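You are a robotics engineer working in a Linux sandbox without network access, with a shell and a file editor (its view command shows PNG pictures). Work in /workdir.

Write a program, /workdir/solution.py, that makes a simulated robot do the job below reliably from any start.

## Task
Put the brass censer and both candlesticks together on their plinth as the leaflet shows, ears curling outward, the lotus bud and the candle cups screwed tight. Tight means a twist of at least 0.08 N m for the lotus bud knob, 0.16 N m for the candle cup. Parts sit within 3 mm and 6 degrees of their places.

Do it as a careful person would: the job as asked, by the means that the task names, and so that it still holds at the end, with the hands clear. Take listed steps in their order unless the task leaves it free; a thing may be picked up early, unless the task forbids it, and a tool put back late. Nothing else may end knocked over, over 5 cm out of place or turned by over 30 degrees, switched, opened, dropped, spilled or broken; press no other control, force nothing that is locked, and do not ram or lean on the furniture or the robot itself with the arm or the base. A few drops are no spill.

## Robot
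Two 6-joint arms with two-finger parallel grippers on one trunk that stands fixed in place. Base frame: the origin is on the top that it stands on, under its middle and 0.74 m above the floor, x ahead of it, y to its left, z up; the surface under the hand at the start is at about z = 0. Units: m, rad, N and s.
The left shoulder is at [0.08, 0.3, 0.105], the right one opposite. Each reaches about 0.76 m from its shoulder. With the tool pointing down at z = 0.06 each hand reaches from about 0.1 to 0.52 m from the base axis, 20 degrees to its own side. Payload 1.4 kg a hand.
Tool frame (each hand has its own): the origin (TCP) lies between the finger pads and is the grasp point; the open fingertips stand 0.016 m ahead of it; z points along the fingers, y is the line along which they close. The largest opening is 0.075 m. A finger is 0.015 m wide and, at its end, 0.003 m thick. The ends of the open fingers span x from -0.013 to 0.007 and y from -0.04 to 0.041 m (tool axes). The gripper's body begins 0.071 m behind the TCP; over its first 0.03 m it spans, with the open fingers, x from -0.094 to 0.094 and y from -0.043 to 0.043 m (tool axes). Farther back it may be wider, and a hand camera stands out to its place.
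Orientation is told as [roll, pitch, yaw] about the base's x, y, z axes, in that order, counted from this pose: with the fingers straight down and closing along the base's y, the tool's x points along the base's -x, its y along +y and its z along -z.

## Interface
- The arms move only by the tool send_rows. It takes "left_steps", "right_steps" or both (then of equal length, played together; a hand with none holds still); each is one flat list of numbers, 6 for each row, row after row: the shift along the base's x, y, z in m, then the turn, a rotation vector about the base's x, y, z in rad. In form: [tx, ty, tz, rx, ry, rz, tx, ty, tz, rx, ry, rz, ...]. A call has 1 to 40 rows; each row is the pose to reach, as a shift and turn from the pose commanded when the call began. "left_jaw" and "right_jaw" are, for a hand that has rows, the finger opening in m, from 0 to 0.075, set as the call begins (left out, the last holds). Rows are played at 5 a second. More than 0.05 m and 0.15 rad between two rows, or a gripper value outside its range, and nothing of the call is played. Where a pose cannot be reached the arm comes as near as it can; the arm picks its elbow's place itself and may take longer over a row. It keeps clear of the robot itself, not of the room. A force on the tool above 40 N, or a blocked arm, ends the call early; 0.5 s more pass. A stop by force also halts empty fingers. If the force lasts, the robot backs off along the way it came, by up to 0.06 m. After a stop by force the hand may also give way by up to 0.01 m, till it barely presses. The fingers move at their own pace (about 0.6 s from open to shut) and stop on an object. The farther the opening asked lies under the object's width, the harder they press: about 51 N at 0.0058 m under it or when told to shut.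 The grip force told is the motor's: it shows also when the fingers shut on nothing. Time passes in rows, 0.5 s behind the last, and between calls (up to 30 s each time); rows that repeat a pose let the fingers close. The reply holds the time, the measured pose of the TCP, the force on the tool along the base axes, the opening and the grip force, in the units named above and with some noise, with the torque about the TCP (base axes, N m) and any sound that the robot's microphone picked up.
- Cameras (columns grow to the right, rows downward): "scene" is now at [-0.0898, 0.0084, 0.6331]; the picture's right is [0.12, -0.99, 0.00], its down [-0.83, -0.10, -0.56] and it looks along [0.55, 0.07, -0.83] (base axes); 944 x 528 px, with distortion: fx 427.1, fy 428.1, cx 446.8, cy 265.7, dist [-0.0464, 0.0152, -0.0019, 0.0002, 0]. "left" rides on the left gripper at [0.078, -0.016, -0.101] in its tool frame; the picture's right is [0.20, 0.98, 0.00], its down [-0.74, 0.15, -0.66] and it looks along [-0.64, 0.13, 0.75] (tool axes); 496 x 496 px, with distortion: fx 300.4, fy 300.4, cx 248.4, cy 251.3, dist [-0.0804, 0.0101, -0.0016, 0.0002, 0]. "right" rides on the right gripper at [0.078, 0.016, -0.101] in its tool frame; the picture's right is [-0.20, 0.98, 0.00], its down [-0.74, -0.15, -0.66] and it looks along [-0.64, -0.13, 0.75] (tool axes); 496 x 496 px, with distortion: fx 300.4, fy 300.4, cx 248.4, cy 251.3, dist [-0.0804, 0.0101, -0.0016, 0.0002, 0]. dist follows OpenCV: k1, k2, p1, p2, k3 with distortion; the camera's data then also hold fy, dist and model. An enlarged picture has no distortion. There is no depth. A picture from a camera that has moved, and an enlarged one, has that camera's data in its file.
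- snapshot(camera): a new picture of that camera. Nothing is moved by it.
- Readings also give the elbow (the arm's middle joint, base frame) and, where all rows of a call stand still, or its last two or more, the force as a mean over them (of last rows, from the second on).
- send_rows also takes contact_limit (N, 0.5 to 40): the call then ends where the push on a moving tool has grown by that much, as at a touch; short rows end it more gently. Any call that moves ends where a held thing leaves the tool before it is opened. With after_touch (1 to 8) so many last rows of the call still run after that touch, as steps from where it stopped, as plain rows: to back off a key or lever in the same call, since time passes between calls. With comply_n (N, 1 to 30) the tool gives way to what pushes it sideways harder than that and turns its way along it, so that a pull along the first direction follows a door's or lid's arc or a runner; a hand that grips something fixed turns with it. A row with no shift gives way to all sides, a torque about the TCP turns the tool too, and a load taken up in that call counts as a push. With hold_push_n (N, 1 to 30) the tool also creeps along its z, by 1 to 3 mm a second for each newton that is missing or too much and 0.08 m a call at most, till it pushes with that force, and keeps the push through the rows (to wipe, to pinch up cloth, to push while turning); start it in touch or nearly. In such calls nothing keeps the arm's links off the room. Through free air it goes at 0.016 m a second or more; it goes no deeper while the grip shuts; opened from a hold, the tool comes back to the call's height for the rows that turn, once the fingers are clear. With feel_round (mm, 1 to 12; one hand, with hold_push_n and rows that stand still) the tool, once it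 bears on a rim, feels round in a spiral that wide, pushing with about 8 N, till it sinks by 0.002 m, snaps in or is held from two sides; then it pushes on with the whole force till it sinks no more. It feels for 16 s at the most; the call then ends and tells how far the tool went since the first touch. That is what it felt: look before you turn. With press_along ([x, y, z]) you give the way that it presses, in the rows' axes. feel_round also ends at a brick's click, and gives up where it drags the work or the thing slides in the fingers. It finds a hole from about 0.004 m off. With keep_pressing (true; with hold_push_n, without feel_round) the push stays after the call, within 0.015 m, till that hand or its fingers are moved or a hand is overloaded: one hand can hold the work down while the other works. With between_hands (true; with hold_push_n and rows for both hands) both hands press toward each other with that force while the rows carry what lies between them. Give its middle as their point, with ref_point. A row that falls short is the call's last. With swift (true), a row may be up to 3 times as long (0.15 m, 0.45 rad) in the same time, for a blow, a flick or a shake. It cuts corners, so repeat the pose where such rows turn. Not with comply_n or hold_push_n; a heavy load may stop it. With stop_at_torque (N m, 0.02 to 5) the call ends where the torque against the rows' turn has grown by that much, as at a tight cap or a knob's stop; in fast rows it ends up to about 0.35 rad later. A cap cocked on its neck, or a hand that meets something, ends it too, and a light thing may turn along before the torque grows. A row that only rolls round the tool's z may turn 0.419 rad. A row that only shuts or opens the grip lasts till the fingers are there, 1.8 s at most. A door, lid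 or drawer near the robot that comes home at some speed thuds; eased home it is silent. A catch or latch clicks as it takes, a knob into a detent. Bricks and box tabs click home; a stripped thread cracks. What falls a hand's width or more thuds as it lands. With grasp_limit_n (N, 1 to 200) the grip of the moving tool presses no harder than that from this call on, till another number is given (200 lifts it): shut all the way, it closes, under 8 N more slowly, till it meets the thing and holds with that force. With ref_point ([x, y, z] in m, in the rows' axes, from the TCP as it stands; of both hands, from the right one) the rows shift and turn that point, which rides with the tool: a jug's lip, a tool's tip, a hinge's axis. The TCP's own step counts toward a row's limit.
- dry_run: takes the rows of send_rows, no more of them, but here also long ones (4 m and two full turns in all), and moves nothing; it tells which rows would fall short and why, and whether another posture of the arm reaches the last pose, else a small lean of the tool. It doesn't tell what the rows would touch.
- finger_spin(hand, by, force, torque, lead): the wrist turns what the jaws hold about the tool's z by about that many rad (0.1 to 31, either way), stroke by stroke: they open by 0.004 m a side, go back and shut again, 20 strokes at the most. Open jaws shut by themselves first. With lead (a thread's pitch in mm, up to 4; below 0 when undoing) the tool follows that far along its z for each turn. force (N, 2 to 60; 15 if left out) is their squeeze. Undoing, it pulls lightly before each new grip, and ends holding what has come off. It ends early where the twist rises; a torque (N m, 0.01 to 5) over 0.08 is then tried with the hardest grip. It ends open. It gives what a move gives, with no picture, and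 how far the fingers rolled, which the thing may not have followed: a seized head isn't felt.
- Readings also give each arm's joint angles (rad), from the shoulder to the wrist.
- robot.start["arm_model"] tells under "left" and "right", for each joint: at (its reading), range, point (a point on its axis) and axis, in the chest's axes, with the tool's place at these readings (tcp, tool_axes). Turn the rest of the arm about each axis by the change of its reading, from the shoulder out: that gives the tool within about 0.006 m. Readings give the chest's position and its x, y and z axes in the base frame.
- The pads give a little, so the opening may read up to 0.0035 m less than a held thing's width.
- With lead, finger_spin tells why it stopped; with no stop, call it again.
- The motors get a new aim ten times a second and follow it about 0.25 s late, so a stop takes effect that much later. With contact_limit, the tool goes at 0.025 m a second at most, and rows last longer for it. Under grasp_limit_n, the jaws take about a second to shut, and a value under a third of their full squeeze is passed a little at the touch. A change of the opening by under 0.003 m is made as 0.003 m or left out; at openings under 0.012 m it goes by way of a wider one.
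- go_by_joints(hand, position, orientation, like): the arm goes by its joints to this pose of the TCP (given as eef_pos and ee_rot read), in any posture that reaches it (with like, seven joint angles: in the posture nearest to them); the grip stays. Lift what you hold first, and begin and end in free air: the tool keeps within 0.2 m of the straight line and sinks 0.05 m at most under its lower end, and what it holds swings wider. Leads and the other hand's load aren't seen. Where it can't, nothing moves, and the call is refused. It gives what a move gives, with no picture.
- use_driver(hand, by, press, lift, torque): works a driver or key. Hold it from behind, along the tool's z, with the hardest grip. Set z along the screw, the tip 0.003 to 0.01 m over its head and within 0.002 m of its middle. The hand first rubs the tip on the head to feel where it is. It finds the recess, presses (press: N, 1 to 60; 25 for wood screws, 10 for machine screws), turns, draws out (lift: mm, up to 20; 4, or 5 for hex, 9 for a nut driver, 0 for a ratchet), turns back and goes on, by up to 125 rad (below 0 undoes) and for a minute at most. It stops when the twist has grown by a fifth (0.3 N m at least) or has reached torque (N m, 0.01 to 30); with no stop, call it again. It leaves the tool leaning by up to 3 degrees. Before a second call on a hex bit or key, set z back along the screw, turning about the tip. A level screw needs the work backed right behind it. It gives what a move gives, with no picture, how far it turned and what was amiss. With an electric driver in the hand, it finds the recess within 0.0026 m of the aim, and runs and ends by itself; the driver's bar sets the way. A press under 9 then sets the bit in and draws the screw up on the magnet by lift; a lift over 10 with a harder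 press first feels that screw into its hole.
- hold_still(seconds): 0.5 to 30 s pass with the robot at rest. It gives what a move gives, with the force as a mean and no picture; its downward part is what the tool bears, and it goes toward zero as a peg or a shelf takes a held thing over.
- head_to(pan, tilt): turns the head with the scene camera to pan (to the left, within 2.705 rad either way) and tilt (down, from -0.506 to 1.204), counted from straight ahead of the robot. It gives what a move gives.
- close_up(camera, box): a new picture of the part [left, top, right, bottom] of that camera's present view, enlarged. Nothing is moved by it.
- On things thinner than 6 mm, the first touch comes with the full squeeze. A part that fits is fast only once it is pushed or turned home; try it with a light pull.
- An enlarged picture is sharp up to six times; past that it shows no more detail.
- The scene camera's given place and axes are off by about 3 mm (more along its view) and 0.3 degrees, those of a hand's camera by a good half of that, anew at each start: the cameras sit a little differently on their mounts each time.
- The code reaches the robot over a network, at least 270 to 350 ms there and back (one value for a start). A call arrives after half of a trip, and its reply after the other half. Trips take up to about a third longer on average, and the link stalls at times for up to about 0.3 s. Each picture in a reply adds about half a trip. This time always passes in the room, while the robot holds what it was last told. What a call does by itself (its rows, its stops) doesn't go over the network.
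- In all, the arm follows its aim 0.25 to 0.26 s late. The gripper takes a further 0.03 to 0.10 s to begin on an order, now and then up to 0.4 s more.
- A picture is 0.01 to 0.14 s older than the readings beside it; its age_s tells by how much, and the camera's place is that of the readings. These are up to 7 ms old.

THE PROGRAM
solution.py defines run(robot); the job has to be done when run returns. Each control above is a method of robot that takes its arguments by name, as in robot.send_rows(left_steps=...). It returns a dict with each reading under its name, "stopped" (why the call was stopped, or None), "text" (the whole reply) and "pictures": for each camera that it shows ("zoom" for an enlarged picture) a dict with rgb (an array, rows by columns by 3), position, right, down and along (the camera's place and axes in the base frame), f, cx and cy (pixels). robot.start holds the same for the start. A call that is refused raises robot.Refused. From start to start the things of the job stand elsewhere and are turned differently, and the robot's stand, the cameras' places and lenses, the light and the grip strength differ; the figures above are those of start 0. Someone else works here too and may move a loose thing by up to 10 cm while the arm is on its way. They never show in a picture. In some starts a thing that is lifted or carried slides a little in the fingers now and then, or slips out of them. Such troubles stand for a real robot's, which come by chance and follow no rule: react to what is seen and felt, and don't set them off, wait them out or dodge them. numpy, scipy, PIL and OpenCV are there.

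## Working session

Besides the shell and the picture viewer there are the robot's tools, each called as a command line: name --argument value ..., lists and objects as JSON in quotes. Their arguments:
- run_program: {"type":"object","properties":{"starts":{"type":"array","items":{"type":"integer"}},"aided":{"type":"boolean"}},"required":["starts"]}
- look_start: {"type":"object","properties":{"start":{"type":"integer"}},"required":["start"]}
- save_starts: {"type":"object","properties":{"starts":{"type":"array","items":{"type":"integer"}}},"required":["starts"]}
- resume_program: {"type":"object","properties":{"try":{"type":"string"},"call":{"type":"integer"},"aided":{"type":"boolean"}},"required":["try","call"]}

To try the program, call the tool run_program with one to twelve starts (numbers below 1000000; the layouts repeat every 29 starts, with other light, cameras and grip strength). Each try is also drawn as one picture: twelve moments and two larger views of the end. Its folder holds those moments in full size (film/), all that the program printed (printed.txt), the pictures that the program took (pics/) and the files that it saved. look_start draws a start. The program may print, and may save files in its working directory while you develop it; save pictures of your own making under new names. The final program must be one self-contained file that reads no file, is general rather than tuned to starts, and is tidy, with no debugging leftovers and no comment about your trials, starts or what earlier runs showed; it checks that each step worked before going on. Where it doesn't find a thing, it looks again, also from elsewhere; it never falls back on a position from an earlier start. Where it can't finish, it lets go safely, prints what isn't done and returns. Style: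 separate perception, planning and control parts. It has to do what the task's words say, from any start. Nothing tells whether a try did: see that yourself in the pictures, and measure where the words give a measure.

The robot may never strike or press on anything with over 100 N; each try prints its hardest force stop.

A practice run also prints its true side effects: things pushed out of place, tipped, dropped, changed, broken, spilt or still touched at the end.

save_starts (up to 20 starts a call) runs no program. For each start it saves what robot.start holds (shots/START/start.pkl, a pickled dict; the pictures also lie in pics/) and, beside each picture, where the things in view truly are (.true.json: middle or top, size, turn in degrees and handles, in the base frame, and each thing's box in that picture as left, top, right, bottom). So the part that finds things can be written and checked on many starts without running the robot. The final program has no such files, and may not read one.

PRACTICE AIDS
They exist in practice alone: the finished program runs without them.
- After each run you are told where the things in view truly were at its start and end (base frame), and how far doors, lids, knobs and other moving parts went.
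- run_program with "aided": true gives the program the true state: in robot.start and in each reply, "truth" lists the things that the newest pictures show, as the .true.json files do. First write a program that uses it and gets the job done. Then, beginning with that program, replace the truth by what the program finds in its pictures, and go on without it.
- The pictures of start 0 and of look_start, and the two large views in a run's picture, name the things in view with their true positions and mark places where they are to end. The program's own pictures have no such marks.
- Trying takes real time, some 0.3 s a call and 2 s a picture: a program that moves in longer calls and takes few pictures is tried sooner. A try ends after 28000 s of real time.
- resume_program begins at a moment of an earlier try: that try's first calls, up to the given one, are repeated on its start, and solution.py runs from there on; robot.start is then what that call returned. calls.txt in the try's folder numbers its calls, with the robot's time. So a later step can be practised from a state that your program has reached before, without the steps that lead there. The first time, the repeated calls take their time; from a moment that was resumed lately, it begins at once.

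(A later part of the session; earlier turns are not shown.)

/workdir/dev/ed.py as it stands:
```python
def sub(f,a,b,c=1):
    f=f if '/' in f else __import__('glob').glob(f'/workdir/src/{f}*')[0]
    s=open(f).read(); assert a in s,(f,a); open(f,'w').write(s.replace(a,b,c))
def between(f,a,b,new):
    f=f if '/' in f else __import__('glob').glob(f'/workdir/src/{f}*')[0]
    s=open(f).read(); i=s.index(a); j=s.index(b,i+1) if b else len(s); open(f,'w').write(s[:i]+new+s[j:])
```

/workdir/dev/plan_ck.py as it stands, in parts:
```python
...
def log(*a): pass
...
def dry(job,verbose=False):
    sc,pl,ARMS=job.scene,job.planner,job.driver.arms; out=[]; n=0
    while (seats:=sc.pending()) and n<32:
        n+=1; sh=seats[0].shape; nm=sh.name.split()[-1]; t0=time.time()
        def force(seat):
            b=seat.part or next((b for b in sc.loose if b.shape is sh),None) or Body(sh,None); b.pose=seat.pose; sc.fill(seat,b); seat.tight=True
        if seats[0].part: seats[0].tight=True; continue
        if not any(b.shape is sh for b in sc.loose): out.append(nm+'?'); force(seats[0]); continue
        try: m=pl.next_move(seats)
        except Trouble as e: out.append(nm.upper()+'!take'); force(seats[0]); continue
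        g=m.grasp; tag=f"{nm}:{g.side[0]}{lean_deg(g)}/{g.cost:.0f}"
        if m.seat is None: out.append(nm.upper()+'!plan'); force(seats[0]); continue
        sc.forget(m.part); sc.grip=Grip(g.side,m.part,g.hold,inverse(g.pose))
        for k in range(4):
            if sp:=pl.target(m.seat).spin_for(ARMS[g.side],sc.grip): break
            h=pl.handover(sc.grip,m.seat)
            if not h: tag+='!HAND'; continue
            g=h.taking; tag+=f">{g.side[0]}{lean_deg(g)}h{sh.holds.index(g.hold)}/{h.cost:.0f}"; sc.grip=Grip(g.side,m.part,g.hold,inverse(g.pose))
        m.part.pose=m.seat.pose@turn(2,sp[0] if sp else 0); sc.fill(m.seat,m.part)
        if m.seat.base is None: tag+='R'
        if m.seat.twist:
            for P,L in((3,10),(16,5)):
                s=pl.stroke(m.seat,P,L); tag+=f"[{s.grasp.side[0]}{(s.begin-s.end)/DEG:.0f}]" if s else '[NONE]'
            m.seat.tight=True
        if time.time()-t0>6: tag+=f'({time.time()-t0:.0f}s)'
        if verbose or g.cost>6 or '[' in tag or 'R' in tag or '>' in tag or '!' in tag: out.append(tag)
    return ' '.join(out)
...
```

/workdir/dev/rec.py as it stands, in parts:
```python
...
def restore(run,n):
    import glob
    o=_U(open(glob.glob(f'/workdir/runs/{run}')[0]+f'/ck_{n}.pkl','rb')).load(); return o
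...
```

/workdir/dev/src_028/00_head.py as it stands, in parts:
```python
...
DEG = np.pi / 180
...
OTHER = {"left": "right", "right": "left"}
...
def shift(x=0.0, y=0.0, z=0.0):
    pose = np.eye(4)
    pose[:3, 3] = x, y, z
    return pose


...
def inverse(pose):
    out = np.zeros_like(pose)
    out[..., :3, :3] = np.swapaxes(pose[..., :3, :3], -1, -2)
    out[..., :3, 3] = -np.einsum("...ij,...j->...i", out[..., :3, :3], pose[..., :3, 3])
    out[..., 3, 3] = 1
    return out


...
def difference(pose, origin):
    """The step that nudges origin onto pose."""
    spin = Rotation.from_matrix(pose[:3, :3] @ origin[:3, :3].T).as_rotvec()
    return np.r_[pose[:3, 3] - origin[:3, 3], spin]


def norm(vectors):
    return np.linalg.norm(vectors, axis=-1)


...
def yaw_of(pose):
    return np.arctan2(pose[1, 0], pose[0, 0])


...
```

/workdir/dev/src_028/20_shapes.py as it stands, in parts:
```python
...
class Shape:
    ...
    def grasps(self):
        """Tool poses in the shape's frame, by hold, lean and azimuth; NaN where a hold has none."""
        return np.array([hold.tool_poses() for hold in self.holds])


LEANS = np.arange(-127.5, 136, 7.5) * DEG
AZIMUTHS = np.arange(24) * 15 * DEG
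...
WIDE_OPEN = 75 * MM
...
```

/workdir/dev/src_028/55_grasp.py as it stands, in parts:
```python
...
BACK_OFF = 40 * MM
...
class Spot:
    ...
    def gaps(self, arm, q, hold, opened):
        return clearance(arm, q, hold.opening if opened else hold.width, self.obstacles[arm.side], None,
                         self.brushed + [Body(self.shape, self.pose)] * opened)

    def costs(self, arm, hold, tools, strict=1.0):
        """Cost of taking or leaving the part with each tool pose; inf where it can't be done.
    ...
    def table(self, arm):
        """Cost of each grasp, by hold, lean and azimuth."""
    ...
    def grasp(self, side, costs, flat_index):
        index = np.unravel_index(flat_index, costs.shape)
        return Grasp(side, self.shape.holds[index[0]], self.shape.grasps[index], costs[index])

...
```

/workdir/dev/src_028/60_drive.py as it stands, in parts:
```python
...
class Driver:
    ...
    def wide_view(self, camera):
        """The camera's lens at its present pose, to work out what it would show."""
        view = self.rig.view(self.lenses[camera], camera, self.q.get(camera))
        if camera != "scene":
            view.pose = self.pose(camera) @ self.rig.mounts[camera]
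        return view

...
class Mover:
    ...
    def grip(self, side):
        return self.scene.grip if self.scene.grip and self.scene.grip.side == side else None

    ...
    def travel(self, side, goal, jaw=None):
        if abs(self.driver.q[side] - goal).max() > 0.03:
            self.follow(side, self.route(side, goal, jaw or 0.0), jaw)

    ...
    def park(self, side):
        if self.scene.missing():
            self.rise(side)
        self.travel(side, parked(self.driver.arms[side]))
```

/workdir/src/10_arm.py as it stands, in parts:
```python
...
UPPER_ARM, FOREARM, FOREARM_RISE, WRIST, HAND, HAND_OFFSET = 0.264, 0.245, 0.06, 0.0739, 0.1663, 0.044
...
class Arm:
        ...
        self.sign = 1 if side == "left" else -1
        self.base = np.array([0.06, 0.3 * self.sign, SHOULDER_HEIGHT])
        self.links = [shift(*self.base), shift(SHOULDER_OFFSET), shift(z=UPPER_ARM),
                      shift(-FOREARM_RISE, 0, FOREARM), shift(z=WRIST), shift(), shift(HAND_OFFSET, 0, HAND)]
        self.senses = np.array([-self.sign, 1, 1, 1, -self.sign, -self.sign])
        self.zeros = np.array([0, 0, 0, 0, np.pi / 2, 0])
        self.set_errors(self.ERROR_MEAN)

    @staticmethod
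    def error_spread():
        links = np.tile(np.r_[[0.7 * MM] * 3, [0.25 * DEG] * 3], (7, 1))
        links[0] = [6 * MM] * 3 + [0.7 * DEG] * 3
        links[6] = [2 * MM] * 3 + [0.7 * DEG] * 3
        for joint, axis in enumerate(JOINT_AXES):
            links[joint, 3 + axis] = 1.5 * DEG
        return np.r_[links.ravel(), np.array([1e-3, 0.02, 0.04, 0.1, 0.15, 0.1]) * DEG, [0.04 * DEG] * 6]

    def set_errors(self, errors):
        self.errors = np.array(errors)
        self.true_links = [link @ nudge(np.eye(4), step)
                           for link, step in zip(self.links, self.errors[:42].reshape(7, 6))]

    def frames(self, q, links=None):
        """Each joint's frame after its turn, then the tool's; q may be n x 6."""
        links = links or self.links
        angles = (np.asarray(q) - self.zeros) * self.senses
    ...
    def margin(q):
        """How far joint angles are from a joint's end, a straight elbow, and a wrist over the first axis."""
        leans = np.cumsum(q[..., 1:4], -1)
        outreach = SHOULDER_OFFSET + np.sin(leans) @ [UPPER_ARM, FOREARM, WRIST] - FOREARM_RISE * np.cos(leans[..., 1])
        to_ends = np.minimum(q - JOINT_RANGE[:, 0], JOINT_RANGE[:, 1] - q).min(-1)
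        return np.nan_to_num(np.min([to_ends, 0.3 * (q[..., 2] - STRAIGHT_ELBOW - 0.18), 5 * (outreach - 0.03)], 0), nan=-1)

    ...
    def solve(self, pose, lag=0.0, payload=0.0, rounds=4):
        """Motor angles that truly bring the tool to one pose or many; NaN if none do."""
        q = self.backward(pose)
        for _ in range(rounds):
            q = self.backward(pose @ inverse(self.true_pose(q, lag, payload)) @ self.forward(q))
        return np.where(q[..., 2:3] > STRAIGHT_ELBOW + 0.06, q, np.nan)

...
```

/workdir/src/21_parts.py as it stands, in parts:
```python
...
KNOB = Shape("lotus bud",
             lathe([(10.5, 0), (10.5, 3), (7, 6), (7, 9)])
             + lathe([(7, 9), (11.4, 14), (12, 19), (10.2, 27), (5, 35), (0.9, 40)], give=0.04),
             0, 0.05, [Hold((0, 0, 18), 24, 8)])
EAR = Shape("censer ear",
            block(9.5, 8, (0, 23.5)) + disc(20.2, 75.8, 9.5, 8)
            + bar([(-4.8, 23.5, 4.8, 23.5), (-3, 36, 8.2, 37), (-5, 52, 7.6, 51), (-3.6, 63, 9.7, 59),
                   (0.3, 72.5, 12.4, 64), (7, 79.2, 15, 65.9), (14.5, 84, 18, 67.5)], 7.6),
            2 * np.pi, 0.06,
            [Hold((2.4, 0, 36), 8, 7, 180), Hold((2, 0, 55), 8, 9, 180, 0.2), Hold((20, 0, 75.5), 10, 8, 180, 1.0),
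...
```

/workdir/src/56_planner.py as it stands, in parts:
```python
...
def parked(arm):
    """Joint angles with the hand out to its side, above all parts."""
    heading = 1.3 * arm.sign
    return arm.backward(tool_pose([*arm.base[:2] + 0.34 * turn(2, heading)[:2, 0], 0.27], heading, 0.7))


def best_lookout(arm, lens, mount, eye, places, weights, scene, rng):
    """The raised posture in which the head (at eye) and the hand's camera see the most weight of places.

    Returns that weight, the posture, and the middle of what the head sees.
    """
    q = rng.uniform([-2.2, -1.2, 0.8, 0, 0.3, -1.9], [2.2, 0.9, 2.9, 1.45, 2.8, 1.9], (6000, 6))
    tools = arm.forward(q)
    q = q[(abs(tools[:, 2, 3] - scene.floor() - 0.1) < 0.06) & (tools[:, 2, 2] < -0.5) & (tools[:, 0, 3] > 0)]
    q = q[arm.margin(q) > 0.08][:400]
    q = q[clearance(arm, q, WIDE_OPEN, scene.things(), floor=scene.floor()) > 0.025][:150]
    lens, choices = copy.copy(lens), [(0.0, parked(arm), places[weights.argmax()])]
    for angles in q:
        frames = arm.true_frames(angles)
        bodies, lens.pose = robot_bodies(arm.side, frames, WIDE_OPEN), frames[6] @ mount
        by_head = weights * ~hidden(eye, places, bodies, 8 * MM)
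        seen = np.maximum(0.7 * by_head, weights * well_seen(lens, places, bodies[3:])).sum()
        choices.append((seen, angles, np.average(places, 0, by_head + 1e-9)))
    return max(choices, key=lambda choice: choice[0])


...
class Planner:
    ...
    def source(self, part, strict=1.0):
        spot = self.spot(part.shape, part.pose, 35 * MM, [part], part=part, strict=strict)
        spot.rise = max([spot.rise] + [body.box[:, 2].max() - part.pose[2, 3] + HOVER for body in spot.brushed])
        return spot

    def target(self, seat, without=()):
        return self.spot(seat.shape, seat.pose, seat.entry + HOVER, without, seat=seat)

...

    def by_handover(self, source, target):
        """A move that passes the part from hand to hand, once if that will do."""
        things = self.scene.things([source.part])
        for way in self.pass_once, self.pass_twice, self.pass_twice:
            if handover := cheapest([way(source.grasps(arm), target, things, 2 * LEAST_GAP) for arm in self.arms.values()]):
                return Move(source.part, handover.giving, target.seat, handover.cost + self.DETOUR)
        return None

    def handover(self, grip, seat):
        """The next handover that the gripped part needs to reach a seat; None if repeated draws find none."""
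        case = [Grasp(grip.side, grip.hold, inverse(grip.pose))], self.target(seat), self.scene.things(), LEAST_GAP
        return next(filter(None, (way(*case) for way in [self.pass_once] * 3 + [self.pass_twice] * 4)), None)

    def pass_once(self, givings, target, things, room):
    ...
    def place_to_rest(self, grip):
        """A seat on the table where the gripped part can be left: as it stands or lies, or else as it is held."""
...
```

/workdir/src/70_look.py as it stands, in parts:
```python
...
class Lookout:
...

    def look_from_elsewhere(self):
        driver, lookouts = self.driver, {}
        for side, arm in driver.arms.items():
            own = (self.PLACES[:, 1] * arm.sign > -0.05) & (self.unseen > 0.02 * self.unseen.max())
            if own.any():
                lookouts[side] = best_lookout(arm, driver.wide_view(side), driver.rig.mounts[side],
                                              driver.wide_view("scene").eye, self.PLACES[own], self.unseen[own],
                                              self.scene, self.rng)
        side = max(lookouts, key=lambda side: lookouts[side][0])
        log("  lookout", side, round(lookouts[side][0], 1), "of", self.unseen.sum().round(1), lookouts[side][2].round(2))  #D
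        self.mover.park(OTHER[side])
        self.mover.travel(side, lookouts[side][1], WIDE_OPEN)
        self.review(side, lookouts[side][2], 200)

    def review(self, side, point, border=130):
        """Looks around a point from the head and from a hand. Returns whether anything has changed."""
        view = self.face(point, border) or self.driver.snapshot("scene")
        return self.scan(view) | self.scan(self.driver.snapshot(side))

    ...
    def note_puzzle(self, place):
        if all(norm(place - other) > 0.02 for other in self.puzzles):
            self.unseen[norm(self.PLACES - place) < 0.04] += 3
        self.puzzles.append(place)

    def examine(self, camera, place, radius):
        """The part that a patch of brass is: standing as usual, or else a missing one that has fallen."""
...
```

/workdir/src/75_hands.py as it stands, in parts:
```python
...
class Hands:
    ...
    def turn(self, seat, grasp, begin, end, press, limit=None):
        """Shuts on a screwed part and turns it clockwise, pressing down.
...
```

```bash
cd /workdir && cat src/55_grasp.py
```

```text
# =============================================================================
# Planning: grasps
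# =============================================================================

LEAST_GAP = 4 * MM
JOINT_MARGIN = 0.035
BACK_OFF = 40 * MM
HOVER = 8 * MM
AZIMUTH_STEP = AZIMUTHS[1]


def strain(arm, q, gaps, strict=1.0):
    """A cost that grows as gaps get narrow and joints near their ends."""
    margin = arm.margin(q)
    cost = (6 * MM / np.maximum(gaps, MM)) ** 2 + 0.04 / np.maximum(margin, 0.01) + 0.1 * q[..., 5] ** 2
    return np.where((gaps >= strict * LEAST_GAP) & (margin >= strict * JOINT_MARGIN), cost, np.inf)


def clockwise(costs, steps):
    """For each azimuth (the last axis), the costs of it and of the next steps clockwise."""
    return np.array([np.roll(costs, step, -1) for step in range(steps + 1)])


class Spot:
    """A pose that a part is taken from or put at, with what each arm can do there.

    The part goes straight up from it by rise. others gives for each side the bodies of the
    other arm. At a seat the part may be turned to any way in which it looks the same, and
    the hand must be able to give a screwed part its first turn. shunned are the hands and tool
    poses with which something went wrong before. strict scales the gaps and margins asked for.
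    """

    def __init__(self, shape, pose, rise, things, others, seat=None, part=None, shunned=(), strict=1.0):
        self.shape, self.pose, self.rise, self.seat, self.part = shape, pose, rise, seat, part
        self.shunned, self.strict = shunned, strict
        self.brushed = [body for body in things if body.shape.holds and norm(body.pose[:2, 3] - pose[:2, 3]) < 0.01]
        self.obstacles = {side: [b for b in things if b not in self.brushed] + others[side] for side in SIDES}
        self.screwed, self.snug = bool(seat and seat.twist), bool(part and post_under(part))
        every = max(1, round(shape.period / AZIMUTH_STEP)) if seat else len(AZIMUTHS)
        self.turns = np.arange(0, len(AZIMUTHS), every)
        self.tables = {}

    def gaps(self, arm, q, hold, opened):
        return clearance(arm, q, hold.opening if opened else hold.width, self.obstacles[arm.side], None,
                         self.brushed + [Body(self.shape, self.pose)] * opened)

    def costs(self, arm, hold, tools, strict=1.0):
        """Cost of taking or leaving the part with each tool pose; inf where it can't be done.

        The shut hand goes straight up, and the open hand backs off along its fingers, at least half the way.
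        """
        stages = [(tools, True), (shift(z=self.rise) @ tools, False), (tools @ shift(z=-BACK_OFF / 2), True)]
        stages += [(shift(z=height) @ tools, False) for height in np.arange(0.02, self.rise - 0.005, 0.025)]
        stages += [(tools @ shift(z=-BACK_OFF), True)]
        costs = np.where((tools[:, 2, 2] < -0.2) & (not (self.snug and hold.slanted)), 0.0, np.inf)
        for poses, _ in stages[:3]:
            live = np.flatnonzero(costs < np.inf)
            costs[live[arm.margin(arm.backward(poses[live])) < -0.1]] = np.inf
        for poses, opened in stages:
            live, own = np.flatnonzero(costs < np.inf), np.full(len(costs), np.inf)
            q = arm.solve(poses[live], rounds=2)
            reached = arm.margin(q) >= 0
            if reached.any():
                own[live[reached]] = strain(arm, q[reached], self.gaps(arm, q[reached], hold, opened), strict)
            costs = np.maximum(costs, np.minimum(own, 3) if poses is stages[-1][0] else own)
        weight = np.cross(self.pose[:3, :3] @ (self.shape.centre - hold.point), self.shape.mass * GRAVITY * UP)
        costs += np.nan_to_num(10 * abs(tools[:, :3, 1] @ weight))
        if self.seat:
            sight = unit(apply(inverse(tools), self.pose[:3, 3]) - LENS * [1, arm.sign, 1]) @ (LENS_AXIS * [1, arm.sign, 1])
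            costs += np.nan_to_num(np.arccos(np.minimum(sight, 1)) / (27 * DEG)) ** 6
        for side, tool in self.shunned:
            if side == arm.side:
                apart = norm(tools[:, :3, 3] - tool[:3, 3])
                costs += 1.0 * (apart < 0.04) + 3 * (apart + 0.05 * abs(tools - tool)[:, :3, :3].max((1, 2)) < 0.03)
        return costs

    def with_first_turn(self, costs):
        """Costs by azimuth, with those of going on clockwise from there if the part is screwed."""
        if not self.screwed:
            return costs
        return np.min([clockwise(costs, steps).max(0) + extra for steps, extra in ((2, 3), (4, 0.4), (7, 0))], 0)

    def table(self, arm):
        """Cost of each grasp, by hold, lean and azimuth."""
        if arm.side not in self.tables:
            costs = np.array([hold.cost + self.costs(arm, hold, (self.pose @ grasps).reshape(-1, 4, 4), self.strict)
                              for hold, grasps in zip(self.shape.holds, self.shape.grasps)])
            costs = self.with_first_turn(costs.reshape(self.shape.grasps.shape[:3]))
            self.tables[arm.side] = (np.min([np.roll(costs, -k, 2) for k in self.turns], 0)
                                     + 0.25 * (LEANS[:, None] - 27 * DEG) ** 2)
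        return self.tables[arm.side]

    def grasp(self, side, costs, flat_index):
        index = np.unravel_index(flat_index, costs.shape)
        return Grasp(side, self.shape.holds[index[0]], self.shape.grasps[index], costs[index])

    def grasps(self, arm):
        """All grasps that work here."""
        costs = self.table(arm)
        return [self.grasp(arm.side, costs, index) for index in np.flatnonzero(np.isfinite(costs))]

    def spin_for(self, arm, grip):
        """The best turn of a gripped part here, and how far the hand can go on clockwise; None if none works."""
        costs = self.costs(arm, grip.hold, self.pose @ turn(2, AZIMUTHS) @ inverse(grip.pose), strict=0.4)
        reach = np.cumprod(np.isfinite(clockwise(costs, 8)), 0).sum(0) - 1
        total = self.with_first_turn(costs)
        best = self.turns[total[self.turns].argmin()]
        return (AZIMUTHS[best], reach[best] * AZIMUTH_STEP) if np.isfinite(total[best]) else None


class Grasp:
    """A way for one hand to grip a part; pose is the tool's in the part's frame."""

    def __init__(self, side, hold, pose, cost=0.0):
        self.side, self.hold, self.pose, self.cost = side, hold, pose, cost


def direct_grasp(arms, source, target):
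    """The cheapest grasp that serves at both spots; None if there is none."""
    grasps = []
    for side, arm in arms.items():
        near = max(norm(spot.pose[:2, 3] - arm.base[:2]) for spot in (source, target)) < 0.74
        if near and np.isfinite(source.table(arm)).any():
            costs = source.table(arm) + target.table(arm)
            grasps.append(source.grasp(side, costs, costs.argmin()))
    return cheapest(grasps)


def cheapest(choices):
    return min((c for c in choices if c and np.isfinite(c.cost)), key=lambda choice: choice.cost, default=None)


class Stroke:
    """A way to turn a seated part: a grasp at azimuth 0, and the azimuths to come in at, begin at and end at."""

    def __init__(self, grasp, entry, begin, end, cost):
        self.grasp, self.entry, self.begin, self.end, self.cost = grasp, entry, begin, end, cost


def best_stroke(arm, spot, press, longest):
    """The best stroke of one arm that can press down with press (N), of longest steps at most."""
    hold, grasps = spot.shape.holds[0], spot.shape.grasps[0]
    tools = (spot.pose @ grasps).reshape(-1, 4, 4)
    q = arm.solve(tools, rounds=2)
    live = np.flatnonzero((arm.margin(q) > 0) & (tools[:, 2, 2] < -0.2))
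    if not len(live):
        return None
    q = q[live]
    aims = q + arm.lead(q, np.zeros(3), -press * UP)
    robot = [body for body in spot.obstacles[arm.side] if body.shape.look == "robot"]
    pressable = (arm.margin(aims) > 0.015) & (clearance(arm, aims, hold.width, robot) > 2 * LEAST_GAP)
    costs = np.full(len(tools), np.inf)
    costs[live] = np.where(pressable, strain(arm, q, spot.gaps(arm, q, hold, True)), np.inf)
    costs, entries = costs.reshape(grasps.shape[:2]), spot.costs(arm, hold, tools).reshape(grasps.shape[:2])
    strokes = []
    for steps in range(2, longest + 1):
        ways_in = clockwise(entries, steps)
        total = clockwise(costs, steps).max(0) + 0.3 * ways_in.min(0) + 2 * LEANS[:, None] ** 2 + 25 / steps
        lean, begin = np.unravel_index(total.argmin(), total.shape)
        azimuths = (begin - np.array([ways_in[:, lean, begin].argmin(), 0, steps])) * AZIMUTH_STEP
        strokes.append(Stroke(Grasp(arm.side, hold, grasps[lean, 0]), *azimuths, total.min()))
    return cheapest(strokes)


class Handover:
    """A part passes from one hand to the other, with the giving tool at a pose in the air."""

    def __init__(self, giving, taking, tool, cost):
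        self.giving, self.taking, self.tool, self.cost = giving, taking, tool, cost


def hand_gaps(pairs):
    """Least gaps between two hands at one part, as the second comes in and shuts, and the first leaves."""
    gaps = np.empty(len(pairs))
    for holds in {(a.hold, b.hold) for a, b in pairs}:
        chosen = [i for i, (a, b) in enumerate(pairs) if (a.hold, b.hold) == holds]
        first, second = (np.array([pairs[i][k].pose for i in chosen]) for k in (0, 1))
        giver, taker = pairs[0][0].side, pairs[0][1].side
        stages = [stage for back in (shift(), shift(z=-BACK_OFF / 2), shift(z=-BACK_OFF))
                  for stage in ((first, holds[0].width, second @ back, holds[1].opening),
                                (first @ back, holds[0].opening, second, holds[1].width))]
        stages += [(first, holds[0].width, second, holds[1].width)]
        gaps[chosen] = np.min([gaps_between(sum(hand_movers(taker, b, b_width), []), hand_bodies(giver, a, a_width))
                               for a, a_width, b, b_width in stages], 0)
    return gaps


def free_grasps(shape, side):
    """All grasps of a part in the air in which only the fingertips come near it."""
    grasps = []
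    for hold, poses in zip(shape.holds, shape.grasps):
        poses = poses[:, hold.fits].reshape(-1, 4, 4)
        gaps = np.min([gaps_between(hand_movers(side, poses @ shift(z=-back), hold.opening)[1], [Body(shape, shift())])
                       for back in (0, BACK_OFF / 2)], 0)
        grasps += [Grasp(side, hold, pose, hold.cost + (6 * MM / gap) ** 2) for pose, gap in zip(poses, gaps) if gap > LEAST_GAP]
    return grasps


def roomy_pairs(givings, takings, room, rng):
    """Some pairs of grasps that leave room (m) between the hands, with their costs; the cheapest first."""
    pairs = list(itertools.product(givings, takings))
    pairs = [pairs[i] for i in rng.permutation(len(pairs))[:1000]]
    return sorted([(a, b, a.cost + b.cost + (10 * MM / gap) ** 2) for (a, b), gap in zip(pairs, hand_gaps(pairs))
                   if gap > room], key=lambda pair: pair[2])


def handovers(arms, givings, takings, things, room, rng):
    """Some handovers that work, from giving grasps to taking ones."""
    pairs = roomy_pairs(givings, takings, room, rng)[:60]
    if not pairs:
        return []
    giver, taker = arms[pairs[0][0].side], arms[pairs[0][1].side]
    q = rng.uniform([0.3, -0.7, 0.9, -0.6, 0.5, -1.8], [1.4, 0.6, 2.4, 1.4, 2.6, 1.8], (30000, 6))
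    tools = giver.forward(q)
    q = q[(abs(tools[:, :3, 3] - [0.33, 0, 0.28]) < [0.1, 0.13, 0.06]).all(1) & (tools[:, 2, 2] < 0.2)]
    which = rng.integers(0, len(pairs), len(q))
    tools = giver.frames(q, giver.true_links)[6]
    reaching = tools @ np.array([inverse(a.pose) @ b.pose for a, b, _ in pairs])[which]
    margins = np.min([arm.margin(arm.solve(poses @ shift(z=-back), rounds=1))
                      for arm, poses in ((giver, tools), (taker, reaching)) for back in (0, BACK_OFF)], 0)
    costs = np.array([cost for _, _, cost in pairs])[which] + 0.3 / np.maximum(margins, 1e-3) + reaching[:, 2, 2]
    kept = [i for i in np.argsort(costs)[:80] if margins[i] > 0.12]
    if not kept:
        return []
    q, other = q[kept], taker.solve(reaching[kept], rounds=2)
    for arm, own, far_arm, far in ((giver, q, taker, other), (taker, other, giver, q)):
        limbs = robot_bodies(far_arm.side, far_arm.frames(far, far_arm.true_links), 0.0)[3:]
        costs[kept] += strain(arm, own, clearance(arm, own, 0.03, things + limbs) / 3)
    return [Handover(*pairs[which[i]][:2], tools[i], costs[i]) for i in kept if np.isfinite(costs[i])]
```

```bash
cd /workdir && cat > /tmp/a1.py <<'EOF'
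exec(open('/workdir/dev/ofl.py').read())
job=restore('028_start42',377); job.planner.missed=collections.Counter()
g=job.scene.grip; seat=job.move.seat; arm=job.driver.arms[g.side]
print(difference(g.pose,inverse(job.move.grasp.pose)))
sp=job.planner.target(seat)
for pose in (inverse(job.move.grasp.pose),g.pose):
    tools=sp.pose@turn(2,AZIMUTHS)@inverse(pose)
    print(tools[0,2,2])
    print(sp.costs(arm,g.hold,tools,0.4).round(1))
    print(arm.margin(arm.solve(tools)).round(2))
print(LEANS/DEG)
EOF
python3 /tmp/a1.py
```

```text
[ 0.0003  0.0004  0.0001 -0.0017 -0.0083  0.0047]
-6.123233995736766e-17
[inf inf inf inf inf inf inf inf inf inf inf inf inf inf inf inf inf inf inf inf inf inf inf inf]
[-1.   -1.   -1.17 -0.97 -0.81 -0.65 -0.07 -1.06 -1.06 -1.05 -1.04 -1.04 -1.04 -1.05 -0.75 -0.71 -0.83 -0.98 -1.17 -1.   -1.   -1.   -1.   -1.  ]
0.008303232073260343
[inf inf inf inf inf inf inf inf inf inf inf inf inf inf inf inf inf inf inf inf inf inf inf inf]
[-1.   -1.   -1.17 -0.97 -0.82 -0.67 -0.68 -1.06 -1.04 -1.04 -1.04 -1.04 -1.05 -1.07 -0.83 -0.73 -0.84 -0.98 -1.17 -1.   -1.   -1.   -1.   -1.  ]
[-127.5 -120.  -112.5 -105.   -97.5  -90.   -82.5  -75.   -67.5  -60.   -52.5  -45.   -37.5  -30.   -22.5  -15.    -7.5    0.     7.5   15.    22.5   30.    37.5   45.    52.5   60.    67.5   75.    82.5   90.    97.5
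  105.   112.5  120.   127.5  135. ]
```

```bash
cd /workdir && for d in runs/02[5-8]_*; do echo "$(basename $d) $(grep -E "MOVE|HANDOVER|SET DOWN" $d/log.txt | awk '/MOVE/{n=$5; printf "%s", (n=="bud"?" B":"") ; if(n=="bud"){ if($0~/False/) printf "r"; for(i=1;i<=NF;i++) if($i=="left"||$i=="right") printf "%s", $(i+2)} } /HANDOVER/{ if(n!="ear") printf " H(%s)",n} /SET DOWN/{printf " S(%s)",n}')"; done | column -c 200; cat /tmp/id3_0.txt
```

```text
026_start15 90 new ('censer bowl', 0.79, 82, 2) old None
026_start38 78 new ('censer ear', 0.83, -78, 1) old ('censer ear', -78)
026_start5 79 new None old ('censer ear', -74)
026_start7 85 new None old ('lotus bud', -38)
026_start7 91 new ('censer ear', 0.81, -72, 2) old Nonebash: column: command not found
```

```bash
cd /workdir && for d in runs/02[5-8]_*; do echo -n "$(basename $d | sed 's/_start/:/')$(grep -E "MOVE|HANDOVER|SET DOWN" $d/log.txt | awk '/MOVE/{n=$5; printf "%s", (n=="bud"?" B":"") ; if(n=="bud"){ if($0~/False/) printf "r"; for(i=1;i<=NF;i++) if($i=="left"||$i=="right") printf "%s", $(i+2)} } /HANDOVER/{ if(n!="ear") printf " H(%s)",n} /SET DOWN/{printf " S(%s)",n}') | "; done; echo; grep -E "MOVE lotus|HANDOVER|TROUBLE" runs/026_start13/log.txt runs/025_start13/log.txt runs/027_start13/log.txt 2>/dev/null | cut -c1-160 | head
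```

```text
025:1 B60 S(bud) S(bud) S(bud) S(bud) B60 Br38 B45 S(ear) S(ear) | 025:10 B105 H(bud) | 025:11 B98 S(bud) B60 | 025:13 B98 S(bud) B75 | 025:19 B68 | 025:2 B52 H(stem) H(stem) H(cup) H(cup) H(cup) H(cup) | 025:21 B75 | 025:27 B105 S(bud) B75 | 025:33 B120 H(bud) | 025:35 B82 S(bud) B75 | 026:12 B60 | 026:14 S(foot) | 026:15 B52 | 026:32 Br98 B52 | 026:38 Br38 B45 | 026:40 Br82 B52 | 026:5 Br75 B52 | 026:62 Br38 Br68 B68 | 026:7 B68 | 026:8 Br90 B52 | 027:16 B60 | 027:17 B68 | 027:18 B75 | 027:20 B75 | 027:22 Br98 B52 | 027:24 B75 S(ear) S(ear) | 027:25 Br68 B52 S(ear) S(ear) | 027:28 B60 | 027:43 Br38 B38 | 027:44 B52 | 028:26 B60 | 028:31 B52 H(stem) H(stem) | 028:39 Br75 Br38 B38 | 028:42 B90 H(bud) H(bud) H(bud) | 028:48 B68 | 028:49 B75 S(ear) S(ear) S(ear) | 028:52 B52 | 028:53 B75 | 028:54 Br68 B52 S(ear) S(ear) S(ear) | 028:57 B60 | 
runs/025_start13/log.txt:[251 404s] TROUBLE the censer bowl cannot be made out in the hand
runs/025_start13/log.txt:[260 425s] TROUBLE the censer bowl cannot be made out in the hand
runs/025_start13/log.txt:[337 548s] MOVE lotus bud [ 0.179 -0.32   0.01 ] right 0 98 8.4 (True, array([ 0.299, -0.053,  0.168]))
runs/025_start13/log.txt:[364 599s] MOVE lotus bud [0.187 0.043 0.013] left 0 75 1.5 (True, array([ 0.299, -0.053,  0.168]))
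runs/025_start13/log.txt:[554 1026s] HANDOVER 4.6 0 [ 0.256 -0.006  0.305]
runs/025_start13/log.txt:[569 1060s] HANDOVER 4.5 2 [ 0.233 -0.003  0.28 ]
runs/025_start13/log.txt:[585 1093s] HANDOVER 4.7 0 [ 0.361 -0.078  0.328]
runs/025_start13/log.txt:[601 1129s] HANDOVER 3.9 1 [0.231 0.    0.301]
runs/025_start13/log.txt:[623 1170s] TROUBLE things have been moved
runs/025_start13/log.txt:[933 1652s] TROUBLE the candle cup is not where it was
```

```bash
cd /workdir && cat > /tmp/e.py <<'EOF'
exec(open('/workdir/dev/ed.py').read())
sub('56','''    Returns that weight, the posture, and the middle of what the head sees.
''','''    Returns that weight, the posture, and the weight of each place as the head sees it.
''')
sub('56','[(0.0, parked(arm), places[weights.argmax()])]','[(0.0, parked(arm), weights)]')
sub('56','choices.append((seen, angles, np.average(places, 0, by_head + 1e-9)))','choices.append((seen, angles, by_head))')
between('70','    def look_from_elsewhere','    def review','''    def look_from_elsewhere(self):
        """Poses an arm to show the places least seen so far, and looks at them."""
        driver, lookouts = self.driver, []
        for side, arm in driver.arms.items():
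            weights = self.unseen * (self.PLACES[:, 1] * arm.sign > -0.05) * (self.unseen > 0.02 * self.unseen.max())
            if (own := np.flatnonzero(weights)).size:
                lookouts.append((*best_lookout(arm, driver.wide_view(side), driver.rig.mounts[side], driver.wide_view("scene").eye,
                                               self.PLACES[own], weights[own], self.scene, self.rng), side, own))
        _, posture, shown, side, own = max(lookouts, key=lambda lookout: lookout[0])
        log("  lookout", side, round(_, 1), "of", self.unseen.sum().round(1), np.average(self.PLACES[own], 0, shown + 1e-9).round(2))  #D
        self.unseen[own] -= 0.4 * shown
        self.mover.park(OTHER[side])
        self.mover.travel(side, posture, WIDE_OPEN)
        self.review(side, np.average(self.PLACES[own], 0, shown + 1e-9), 200)

''')
sub('70','''        if all(norm(place - other) > 0.02 for other in self.puzzles):
            self.unseen[norm(self.PLACES - place) < 0.04] += 3
        self.puzzles.append(place)
''','''        self.puzzles.append(place)
        self.unseen[norm(self.PLACES - place) < 0.04] += 3 / sum(norm(place - other) < 0.02 for other in self.puzzles)
''')
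sub('56','''    def by_handover(self, source, target):
        """A move that passes the part from hand to hand, once if that will do."""
        things = self.scene.things([source.part])
        for way in self.pass_once, self.pass_twice, self.pass_twice:
''','''    @staticmethod
    def ways_to_pass(part, ways):
        """The bud leaves little room for two hands, so it is passed only when setting it down has not helped."""
        return ways if part.shape is not KNOB or part.times_taken > 2 else []

    def by_handover(self, source, target):
        """A move that passes the part from hand to hand, once if that will do."""
        things = self.scene.things([source.part])
        for way in self.ways_to_pass(source.part, [self.pass_once] + [self.pass_twice] * 2):
''')
sub('56','''        return next(filter(None, (way(*case) for way in [self.pass_once] * 3 + [self.pass_twice] * 4)), None)
''','''        ways = self.ways_to_pass(grip.part, [self.pass_once] * 3 + [self.pass_twice] * 4)
        return next(filter(None, (way(*case) for way in ways)), None)
''')
s=open('/workdir/dev/plan_ck.py').read()
s=s.replace("    sc,pl,ARMS=job.scene,job.planner,job.driver.arms; out=[]; n=0\n","    sc,pl,ARMS=job.scene,job.planner,job.driver.arms; out=[]; n=0; pl.missed=collections.Counter(); pl.shunned=[]\n")
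s=s.replace("            if not h: tag+='!HAND'; continue\n","            if not h and sh is KNOB:\n                m.seat=pl.place_to_rest(sc.grip); tag+='SET'; m.part.times_taken+=1; continue\n            if not h: tag+='!HAND'; continue\n")
open('/workdir/dev/plan_ck.py','w').write(s)
EOF
python3 /tmp/e.py; cat /tmp/id3_0.txt; grep CHECKPOINT runs/028_start54/log.txt | sed -n 1,14p | cut -c1-100 | tr '\n' '|'; OMP_NUM_THREADS=1 python3 dev/plan_ck.py 028_start54:549 028_start49:594 028_start42
```

```text
026_start15 90 new ('censer bowl', 0.79, 82, 2) old None
026_start38 78 new ('censer ear', 0.83, -78, 1) old ('censer ear', -78)
026_start5 79 new None old ('censer ear', -74)
026_start7 85 new None old ('lotus bud', -38)
026_start7 91 new ('censer ear', 0.81, -72, 2) old None
027_start18 71 new ('censer bowl', np.float64(0.77), 110, 2) old None
027_start22 94 new ('drip pan', 0.85, -5, 3) old None
[98 156s] CHECKPOINT 98 survey|[114 177s] CHECKPOINT 114 |[145 216s] CHECKPOINT 145 |[159 243s] CHECKPOINT 159 |[182 273s] CHECKPOINT 182 |[196 299s] CHECKPOINT 196 |[219 335s] CHECKPOINT 219 |[233 362s] CHECKPOINT 233 |[265 402s] CHECKPOINT 265 |[279 427s] CHECKPOINT 279 |[302 459s] CHECKPOINT 302 |[316 487s] CHECKPOINT 316 |[328 504s] CHECKPOINT 328 |[340 522s] CHECKPOINT 340 |028_start54:549 ear:r8/1!HAND!HAND!HAND!HAND cup:r38/1[r120][r75] cup:r38/3[r105][r75] 10s
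028_start49:594 ear? cup:r52/1[l120][l75] cup:l30/1[l105][l75] 9s
028_start42 bud:r90/4SETR bud:r82/2R bud:r52/1[r120][r75] cup:l45/1[l120][l75] cup:r38/1[r120][r75] 23s
```

```bash
cd /workdir && cat src/22_hand.py | sed -n 1,57p; grep -n "class Hold" -A32 src/20_shapes.py; grep -n "def grasps" -A16 src/20_shapes.py; cat > /tmp/a2.py <<'EOF'
exec(open('/workdir/dev/ofl.py').read())
for a in sys.argv[1:]:
    run,ck=a.split(':'); job=restore(run,int(ck)); pl=job.planner; pl.missed=collections.Counter(); pl.shunned=[]
    print(a,'plinth',job.scene.plinth.part.pose[:3,3],yaw_of(job.scene.plinth.part.pose)/DEG)
    for seat in job.scene.seats:
        if seat.shape is EAR:
            t=pl.target(seat,[seat.part]); print(' seat',seat.pose[:3,3],round(yaw_of(seat.pose)/DEG),'filled' if seat.part else '')
            for side,arm in job.driver.arms.items():
                c=t.table(arm)
                for h in range(len(c)):
                    ok=np.argwhere(np.isfinite(c[h]))
                    if len(ok): print('   ',side,'hold',h,len(ok),[(round(LEANS[l]/DEG),round(AZIMUTHS[z]/DEG),round(float(c[h,l,z]),1)) for l,z in ok][:8])
EOF
python3 /tmp/a2.py 028_start54:549 028_start49:594
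```

```text
def solid(*layers):
    """A convex grey piece from layers of (z, x span, y span) in mm."""
    return [Piece(np.array([(x, y, z) for z, xs, ys in layers for x in xs for y in ys]) * MM, "robot", None)]


def strut(start, end, width):
    """A square bar between two points in mm."""
    along = unit(np.subtract(end, start))
    across = unit(np.cross(along, [0.1, 1, 0.1]))
    spokes = np.array([across, np.cross(along, across)]) * width / 2
    corners = [tip + a * spokes[0] + b * spokes[1] for tip in (start, end) for a in (-1, 1) for b in (-1, 1)]
    return [Piece(np.array(corners) * MM, "robot", None)]


def finger(sign):
    """One finger in the tool's frame with the jaws shut."""
    def out(thickness):
        return 0, sign * thickness
    pieces = (solid((15, (-6, 6.5), out(3)), (-20, (-35, 6.5), out(14)))
              + solid((-20, (-35, 6.5), out(14)), (-41, (-65, 6.5), out(21)))
              + solid((-41, (-65, 6.5), out(21)), (-55, (-98, 6.5), out(27)), (-66, (-98, 6.5), out(27))))
    return Shape("finger", pieces, gap=5 * MM)


LENS, LENS_AXIS = np.array([78, -16, -101]) * MM, np.array([-0.64, 0.13, 0.75])


def palm(sign):
    """The gripper's body, with the camera on its bracket, in the tool's frame."""
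    lens = LENS * [1, sign, 1] / MM
    back = lens - 12 * LENS_AXIS * [1, sign, 1]
    motor = lathe([(30, -200), (30, -95)], "robot", None, 12)[0]
    motor.corners[:, 0] -= HAND_OFFSET
    return Shape("palm", solid((-60, (-100, 7), (-43, 43)), (-95, (-95, 3), (-43, 43))) + [motor]
                 + strut(lens, 2 * back - lens, 24) + strut(back, np.array([-20, 0, -125]), 10), gap=9 * MM)


FINGERS = {sign: finger(sign) for sign in (-1, 1)}
PALMS = {"left": palm(1), "right": palm(-1)}
LIMBS = [Shape(name, sum((block(*spans, "robot", None) for spans in boxes), []), gap=20 * MM) for name, boxes in (
    ("shoulder", [((-35, 52), 80, (-105, 35))]),
    ("upper arm", [(66, 80, (-33, 60)), (60, 54, (60, 215)), (68, 84, (215, 298))]),
    ("forearm", [((-75, 35), 84, (-33, 35)), ((-96, -10), 84, (20, 90)), ((-98, -24), 64, (90, 180)),
                 ((-96, -24), 74, (180, 278))]),
    ("wrist", [((-33, 32), 74, (-32, 108)), ((-97, -33), 66, (38, 106))]))]
MOUNTS = Shape("arm mounts", sum((block((24, 96), (y - 100, y + 100), (0, 60), "robot", None) for y in (-300, 300)), []))


def hand_bodies(side, tool, width):
    return [Body(FINGERS[sign], tool @ shift(y=sign * width / 2)) for sign in (-1, 1)] + [Body(PALMS[side], tool)]


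def robot_bodies(side, frames, width):
    """The bodies of one arm at these joint frames and jaw opening."""
    return hand_bodies(side, frames[6], width) + [Body(shape, frame) for shape, frame in zip(LIMBS, frames)]


146:class Hold:
147-    """A place to grip a shape, in mm.
148-
149-    point lies midway between the two pads, which are width apart. The fingers' ends
150-    reach depth below it. every is the turn (degrees) between the azimuths that fit.
151-    give is by how many degrees the pads turn the part as they shut; at a slanted hold that is more.
152-    """
153-
154-    def __init__(self, point, width, depth, every=15, cost=0.0, slanted=False):
155-        self.point, self.width, self.depth = np.array(point) * MM, width * MM, depth * MM
156-        self.fits = (np.round(AZIMUTHS / DEG) - 90 * slanted) % every == 0
157-        self.opening = min(WIDE_OPEN, self.width + 18 * MM)
158-        self.cost, self.slanted, self.give = cost, slanted, 4.0 if slanted else 1.2
159-
160-    def tool_pose(self, lean, azimuth):
161-        """The tool in the shape's frame, leaning from the shape's axis toward azimuth."""
162-        pad = shift((self.depth - 6 * MM) * np.sin(lean), 0,
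163-                    max(self.depth * np.cos(lean), min(self.depth, 7 * MM)) - FINGER_END)
164-        return shift(*self.point) @ turn(2, azimuth) @ turn(1, -lean) @ FINGERS_DOWN @ pad
165-
166-    def tool_poses(self):
167-        poses = np.array([self.tool_pose(lean, AZIMUTHS) for lean in LEANS])
168-        poses[:, ~self.fits] = np.nan
169-        return poses
170-
171-
172-def bar(rungs, thickness):
173-    """A flat curved bar from rungs across it, each (x, z, x, z) in mm."""
174-    return sum((plate(np.reshape([a, b], (4, 2)), thickness) for a, b in zip(rungs, rungs[1:])), [])
175-
176-
177-def disc(x, z, radius, thickness):
178-    angles = np.arange(24) * np.pi / 12
135:    def grasps(self):
136-        """Tool poses in the shape's frame, by hold, lean and azimuth; NaN where a hold has none."""
137-        return np.array([hold.tool_poses() for hold in self.holds])
138-
139-
140-LEANS = np.arange(-127.5, 136, 7.5) * DEG
141-AZIMUTHS = np.arange(24) * 15 * DEG
142-FINGER_END = 15.5 * MM
143-WIDE_OPEN = 75 * MM
144-
145-
146-class Hold:
147-    """A place to grip a shape, in mm.
148-
149-    point lies midway between the two pads, which are width apart. The fingers' ends
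150-    reach depth below it. every is the turn (degrees) between the azimuths that fit.
151-    give is by how many degrees the pads turn the part as they shut; at a slanted hold that is more.
028_start54:549 plinth [ 0.2508 -0.2104  0.    ] 87.25929774564104
 seat [ 0.2534 -0.1568  0.095 ] 86 filled
    left hold 0 5 [(30, 180, 0.7), (38, 180, 0.7), (45, 180, 0.7), (52, 180, 0.7), (60, 180, 1.7)]
    left hold 1 6 [(30, 180, 1.2), (38, 180, 1.3), (45, 180, 1.4), (52, 180, 1.6), (60, 180, 1.8), (68, 180, 2.0)]
    left hold 2 7 [(30, 180, 2.3), (38, 180, 2.2), (45, 180, 2.6), (52, 180, 3.3), (60, 180, 4.3), (68, 180, 5.6), (75, 180, 7.1)]
    left hold 4 1 [(52, 270, 5.5)]
    left hold 5 1 [(52, 270, 8.0)]
    right hold 0 3 [(7, 0, 3.1), (15, 0, 0.7), (22, 0, 0.7)]
    right hold 1 3 [(15, 0, 3.4), (22, 0, 1.2), (30, 0, 1.3)]
    right hold 2 5 [(22, 0, 6.2), (30, 0, 4.8), (38, 0, 5.9), (45, 0, 7.3), (52, 0, 9.0)]
    right hold 3 6 [(-52, 90, 5.0), (-45, 90, 3.4), (-38, 90, 3.5), (60, 270, 3.0), (68, 270, 3.0), (75, 270, 5.0)]
    right hold 4 8 [(-52, 90, 5.2), (-45, 90, 3.3), (-38, 90, 3.4), (45, 270, 4.2), (52, 270, 3.2), (60, 270, 3.5), (68, 270, 3.8), (75, 270, 5.9)]
    right hold 5 9 [(-52, 90, 7.5), (-45, 90, 5.5), (-38, 90, 5.6), (38, 270, 5.8), (45, 270, 5.5), (52, 270, 5.6), (60, 270, 5.9), (68, 270, 6.2)]
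    right hold 6 1 [(15, 0, 2.5)]
 seat [ 0.2463 -0.2615  0.095 ] -94 
    right hold 5 2 [(38, 90, 6.1), (45, 90, 5.7)]
028_start49:594 plinth [0.2867 0.2609 0.    ] 88.18092764370805
 seat [0.2876 0.3161 0.095 ] 88 
    left hold 4 1 [(45, 270, 4.1)]
    left hold 5 2 [(38, 270, 5.8), (45, 270, 5.5)]
    left hold 6 1 [(15, 0, 2.6)]
 seat [0.2848 0.2111 0.095 ] -92 
    left hold 0 3 [(7, 0, 3.1), (15, 0, 3.1), (22, 0, 1.6)]
    left hold 3 3 [(60, 90, 3.2), (68, 90, 2.9), (75, 90, 3.1)]
    left hold 4 4 [(52, 90, 3.3), (60, 90, 3.4), (68, 90, 3.6), (75, 90, 3.7)]
    left hold 5 7 [(30, 90, 6.6), (38, 90, 5.7), (45, 90, 5.5), (52, 90, 5.7), (60, 90, 5.9), (68, 90, 6.1), (75, 90, 6.3)]
    left hold 6 1 [(15, 0, 3.3)]
    right hold 0 3 [(45, 180, 0.8), (52, 180, 0.8), (60, 180, 1.4)]
    right hold 1 4 [(45, 180, 1.5), (52, 180, 1.7), (60, 180, 1.9), (68, 180, 2.0)]
    right hold 2 5 [(45, 180, 2.8), (52, 180, 3.4), (60, 180, 4.3), (68, 180, 5.6), (75, 180, 7.1)]
    right hold 6 1 [(45, 180, 3.2)]
```

```bash
cd /workdir && cat > /tmp/a3.py <<'EOF'
exec(open('/workdir/dev/ofl.py').read())
a=sys.argv[1]; k=int(sys.argv[2])
run,ck=a.split(':'); job=restore(run,int(ck)); pl=job.planner; pl.missed=collections.Counter(); pl.shunned=[]
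seat=[s for s in job.scene.seats if s.shape is EAR][k]; t=pl.target(seat,[seat.part])
for side,arm in job.driver.arms.items():
    for h,hold in enumerate(EAR.holds):
        for z in np.flatnonzero(hold.fits):
            tools=seat.pose@EAR.grasps[h][:,z]; row=[]
            for l,tool in enumerate(tools):
                if tool[2,2]>-0.2: continue
                st=[(tool,True),(shift(z=t.rise)@tool,False),(tool@shift(z=-BACK_OFF/2),True),(tool@shift(z=-BACK_OFF),True)]
                q=arm.solve(np.array([s[0] for s in st]),rounds=3); m=arm.margin(q)
                if not np.isfinite(q).all() or m[:2].min()<-0.08: continue
                g=[t.gaps(arm,q[i:i+1],hold,st[i][1])[0] for i in range(4)]
                if min(g)<-0.002: continue
                row.append(f"{LEANS[l]/DEG:.0f}:m"+'/'.join(f'{x:.2f}' for x in m)+' g'+'/'.join(f'{x*1000:.0f}' for x in g))
            if row: print(side,'h',h,'az',round(AZIMUTHS[z]/DEG),' | '.join(row))
EOF
python3 /tmp/a3.py 028_start54:549 1; sed -n 1,154p src/10_arm.py | grep -n "def margin" -B2 -A10; cat /tmp/id3_0.txt | tail -3
```

```text
left h 0 az 0 60:m0.28/0.25/0.30/0.32 g-1/-0/-1/2
left h 2 az 0 52:m0.10/-0.01/0.12/0.14 g1/16/2/19 | 68:m0.28/0.24/0.30/0.32 g-1/-1/0/7
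right h 0 az 0 -38:m0.06/-0.06/-0.02/-0.11 g1/1/8/9 | -30:m0.08/-0.04/-0.00/-0.09 g-1/7/8/13 | -22:m0.09/-0.02/0.01/-0.07 g4/16/9/19 | -15:m0.10/-0.02/0.02/-0.06 g8/19/10/20 | -7:m0.09/-0.03/0.01/-0.07 g10/20/10/20 | 0:m0.07/-0.04/-0.01/-0.08 g10/21/11/21 | 7:m0.04/-0.08/-0.04/-0.12 g10/20/12/22
right h 0 az 180 0:m0.09/-0.03/0.01/-0.06 g-2/-1/3/13 | 7:m0.11/-0.01/0.03/-0.05 g2/7/9/20 | 15:m0.11/-0.00/0.03/-0.05 g4/16/10/20 | 22:m0.10/-0.01/0.02/-0.07 g10/22/10/20 | 30:m0.08/-0.04/-0.02/-0.11 g10/22/10/20
right h 1 az 180 7:m0.04/-0.07/-0.04/-0.11 g6/19/19/28 | 15:m0.05/-0.07/-0.03/-0.11 g10/24/18/27 | 22:m0.04/-0.08/-0.05/-0.14 g10/27/16/27
right h 3 az 90 0:m0.09/-0.03/0.01/-0.07 g-1/22/7/19 | 38:m0.52/0.45/0.46/0.37 g-1/21/10/20 | 45:m0.43/0.43/0.37/0.31 g-0/21/11/16 | 52:m0.34/0.35/0.28/0.22 g1/10/0/4 | 60:m0.27/0.27/0.20/0.15 g-0/2/-0/-1 | 68:m0.21/0.21/0.15/0.10 g0/0/-1/-0 | 75:m0.16/0.17/0.11/0.06 g2/1/0/-0
right h 4 az 90 0:m0.05/-0.07/-0.03/-0.11 g-1/25/15/22 | 7:m0.15/0.03/0.07/-0.01 g-0/25/14/21 | 15:m0.25/0.13/0.17/0.09 g-1/23/14/21 | 22:m0.34/0.23/0.26/0.18 g-0/23/13/21 | 30:m0.43/0.32/0.34/0.26 g0/22/13/21 | 38:m0.52/0.42/0.43/0.34 g2/22/13/21 | 45:m0.43/0.44/0.37/0.31 g3/22/12/21 | 52:m0.35/0.35/0.28/0.22 g1/19/3/12 | 60:m0.27/0.28/0.21/0.15 g0/3/-0/0 | 68:m0.21/0.22/0.15/0.10 g0/3/-0/-2 | 75:m0.17/0.17/0.11/0.07 g4/2/0/-2
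right h 5 az 90 0:m0.04/-0.08/-0.04/-0.12 g0/25/15/22 | 7:m0.14/0.02/0.06/-0.02 g0/26/15/22 | 15:m0.23/0.12/0.15/0.07 g1/25/16/22 | 22:m0.32/0.21/0.24/0.16 g1/24/15/21 | 30:m0.41/0.31/0.33/0.25 g3/24/15/21 | 38:m0.50/0.40/0.41/0.32 g5/23/15/22 | 45:m0.43/0.43/0.37/0.31 g7/23/14/22 | 52:m0.34/0.35/0.28/0.22 g1/23/5/18 | 60:m0.27/0.27/0.20/0.15 g1/5/-0/1 | 68:m0.21/0.21/0.15/0.10 g0/5/-0/-0 | 75:m0.16/0.16/0.11/-0.05 g3/3/0/-0
right h 6 az 0 -60:m0.07/-0.06/-0.02/-0.11 g-1/-1/-1/8 | -52:m0.11/-0.02/0.01/-0.07 g-1/-1/-1/7 | -38:m0.16/0.04/0.07/-0.01 g-1/-1/-1/8 | -22:m0.19/0.07/0.10/0.02 g-1/1/3/8 | -15:m0.19/0.07/0.11/0.03 g0/5/8/10 | -7:m0.18/0.06/0.10/0.02 g0/15/9/10 | 0:m0.16/0.04/0.08/0.01 g0/17/10/10 | 7:m0.13/0.01/0.05/-0.03 g2/18/9/10 | 15:m0.08/-0.03/0.00/-0.08 g5/17/9/11
right h 6 az 180 22:m0.20/0.08/0.11/0.02 g-1/10/8/10 | 30:m0.17/0.06/0.08/-0.01 g-1/17/8/10 | 38:m0.13/0.01/0.03/-0.07 g-1/17/8/10 | 45:m0.07/-0.05/-0.04/-0.14 g2/17/9/11
86-
87-    @staticmethod
88:    def margin(q):
89-        """How far joint angles are from a joint's end, a straight elbow, and a wrist over the first axis."""
90-        leans = np.cumsum(q[..., 1:4], -1)
91-        outreach = SHOULDER_OFFSET + np.sin(leans) @ [UPPER_ARM, FOREARM, WRIST] - FOREARM_RISE * np.cos(leans[..., 1])
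92-        to_ends = np.minimum(q - JOINT_RANGE[:, 0], JOINT_RANGE[:, 1] - q).min(-1)
93-        return np.nan_to_num(np.min([to_ends, 0.3 * (q[..., 2] - STRAIGHT_ELBOW - 0.18), 5 * (outreach - 0.03)], 0), nan=-1)
94-
95-    def joint_lines(self, frames):
96-        axes = np.stack([f[..., :3, a] * s for f, a, s in zip(frames, JOINT_AXES, self.senses)], -2)
97-        return axes, np.stack([f[..., :3, 3] for f in frames[:6]], -2)
98-
027_start25 396 new ('censer ear', np.float64(0.8), -57, 4) old None
027_start25 728 new ('censer ear', np.float64(0.71), -53, 5) old ('censer ear', 126)
242 226
```

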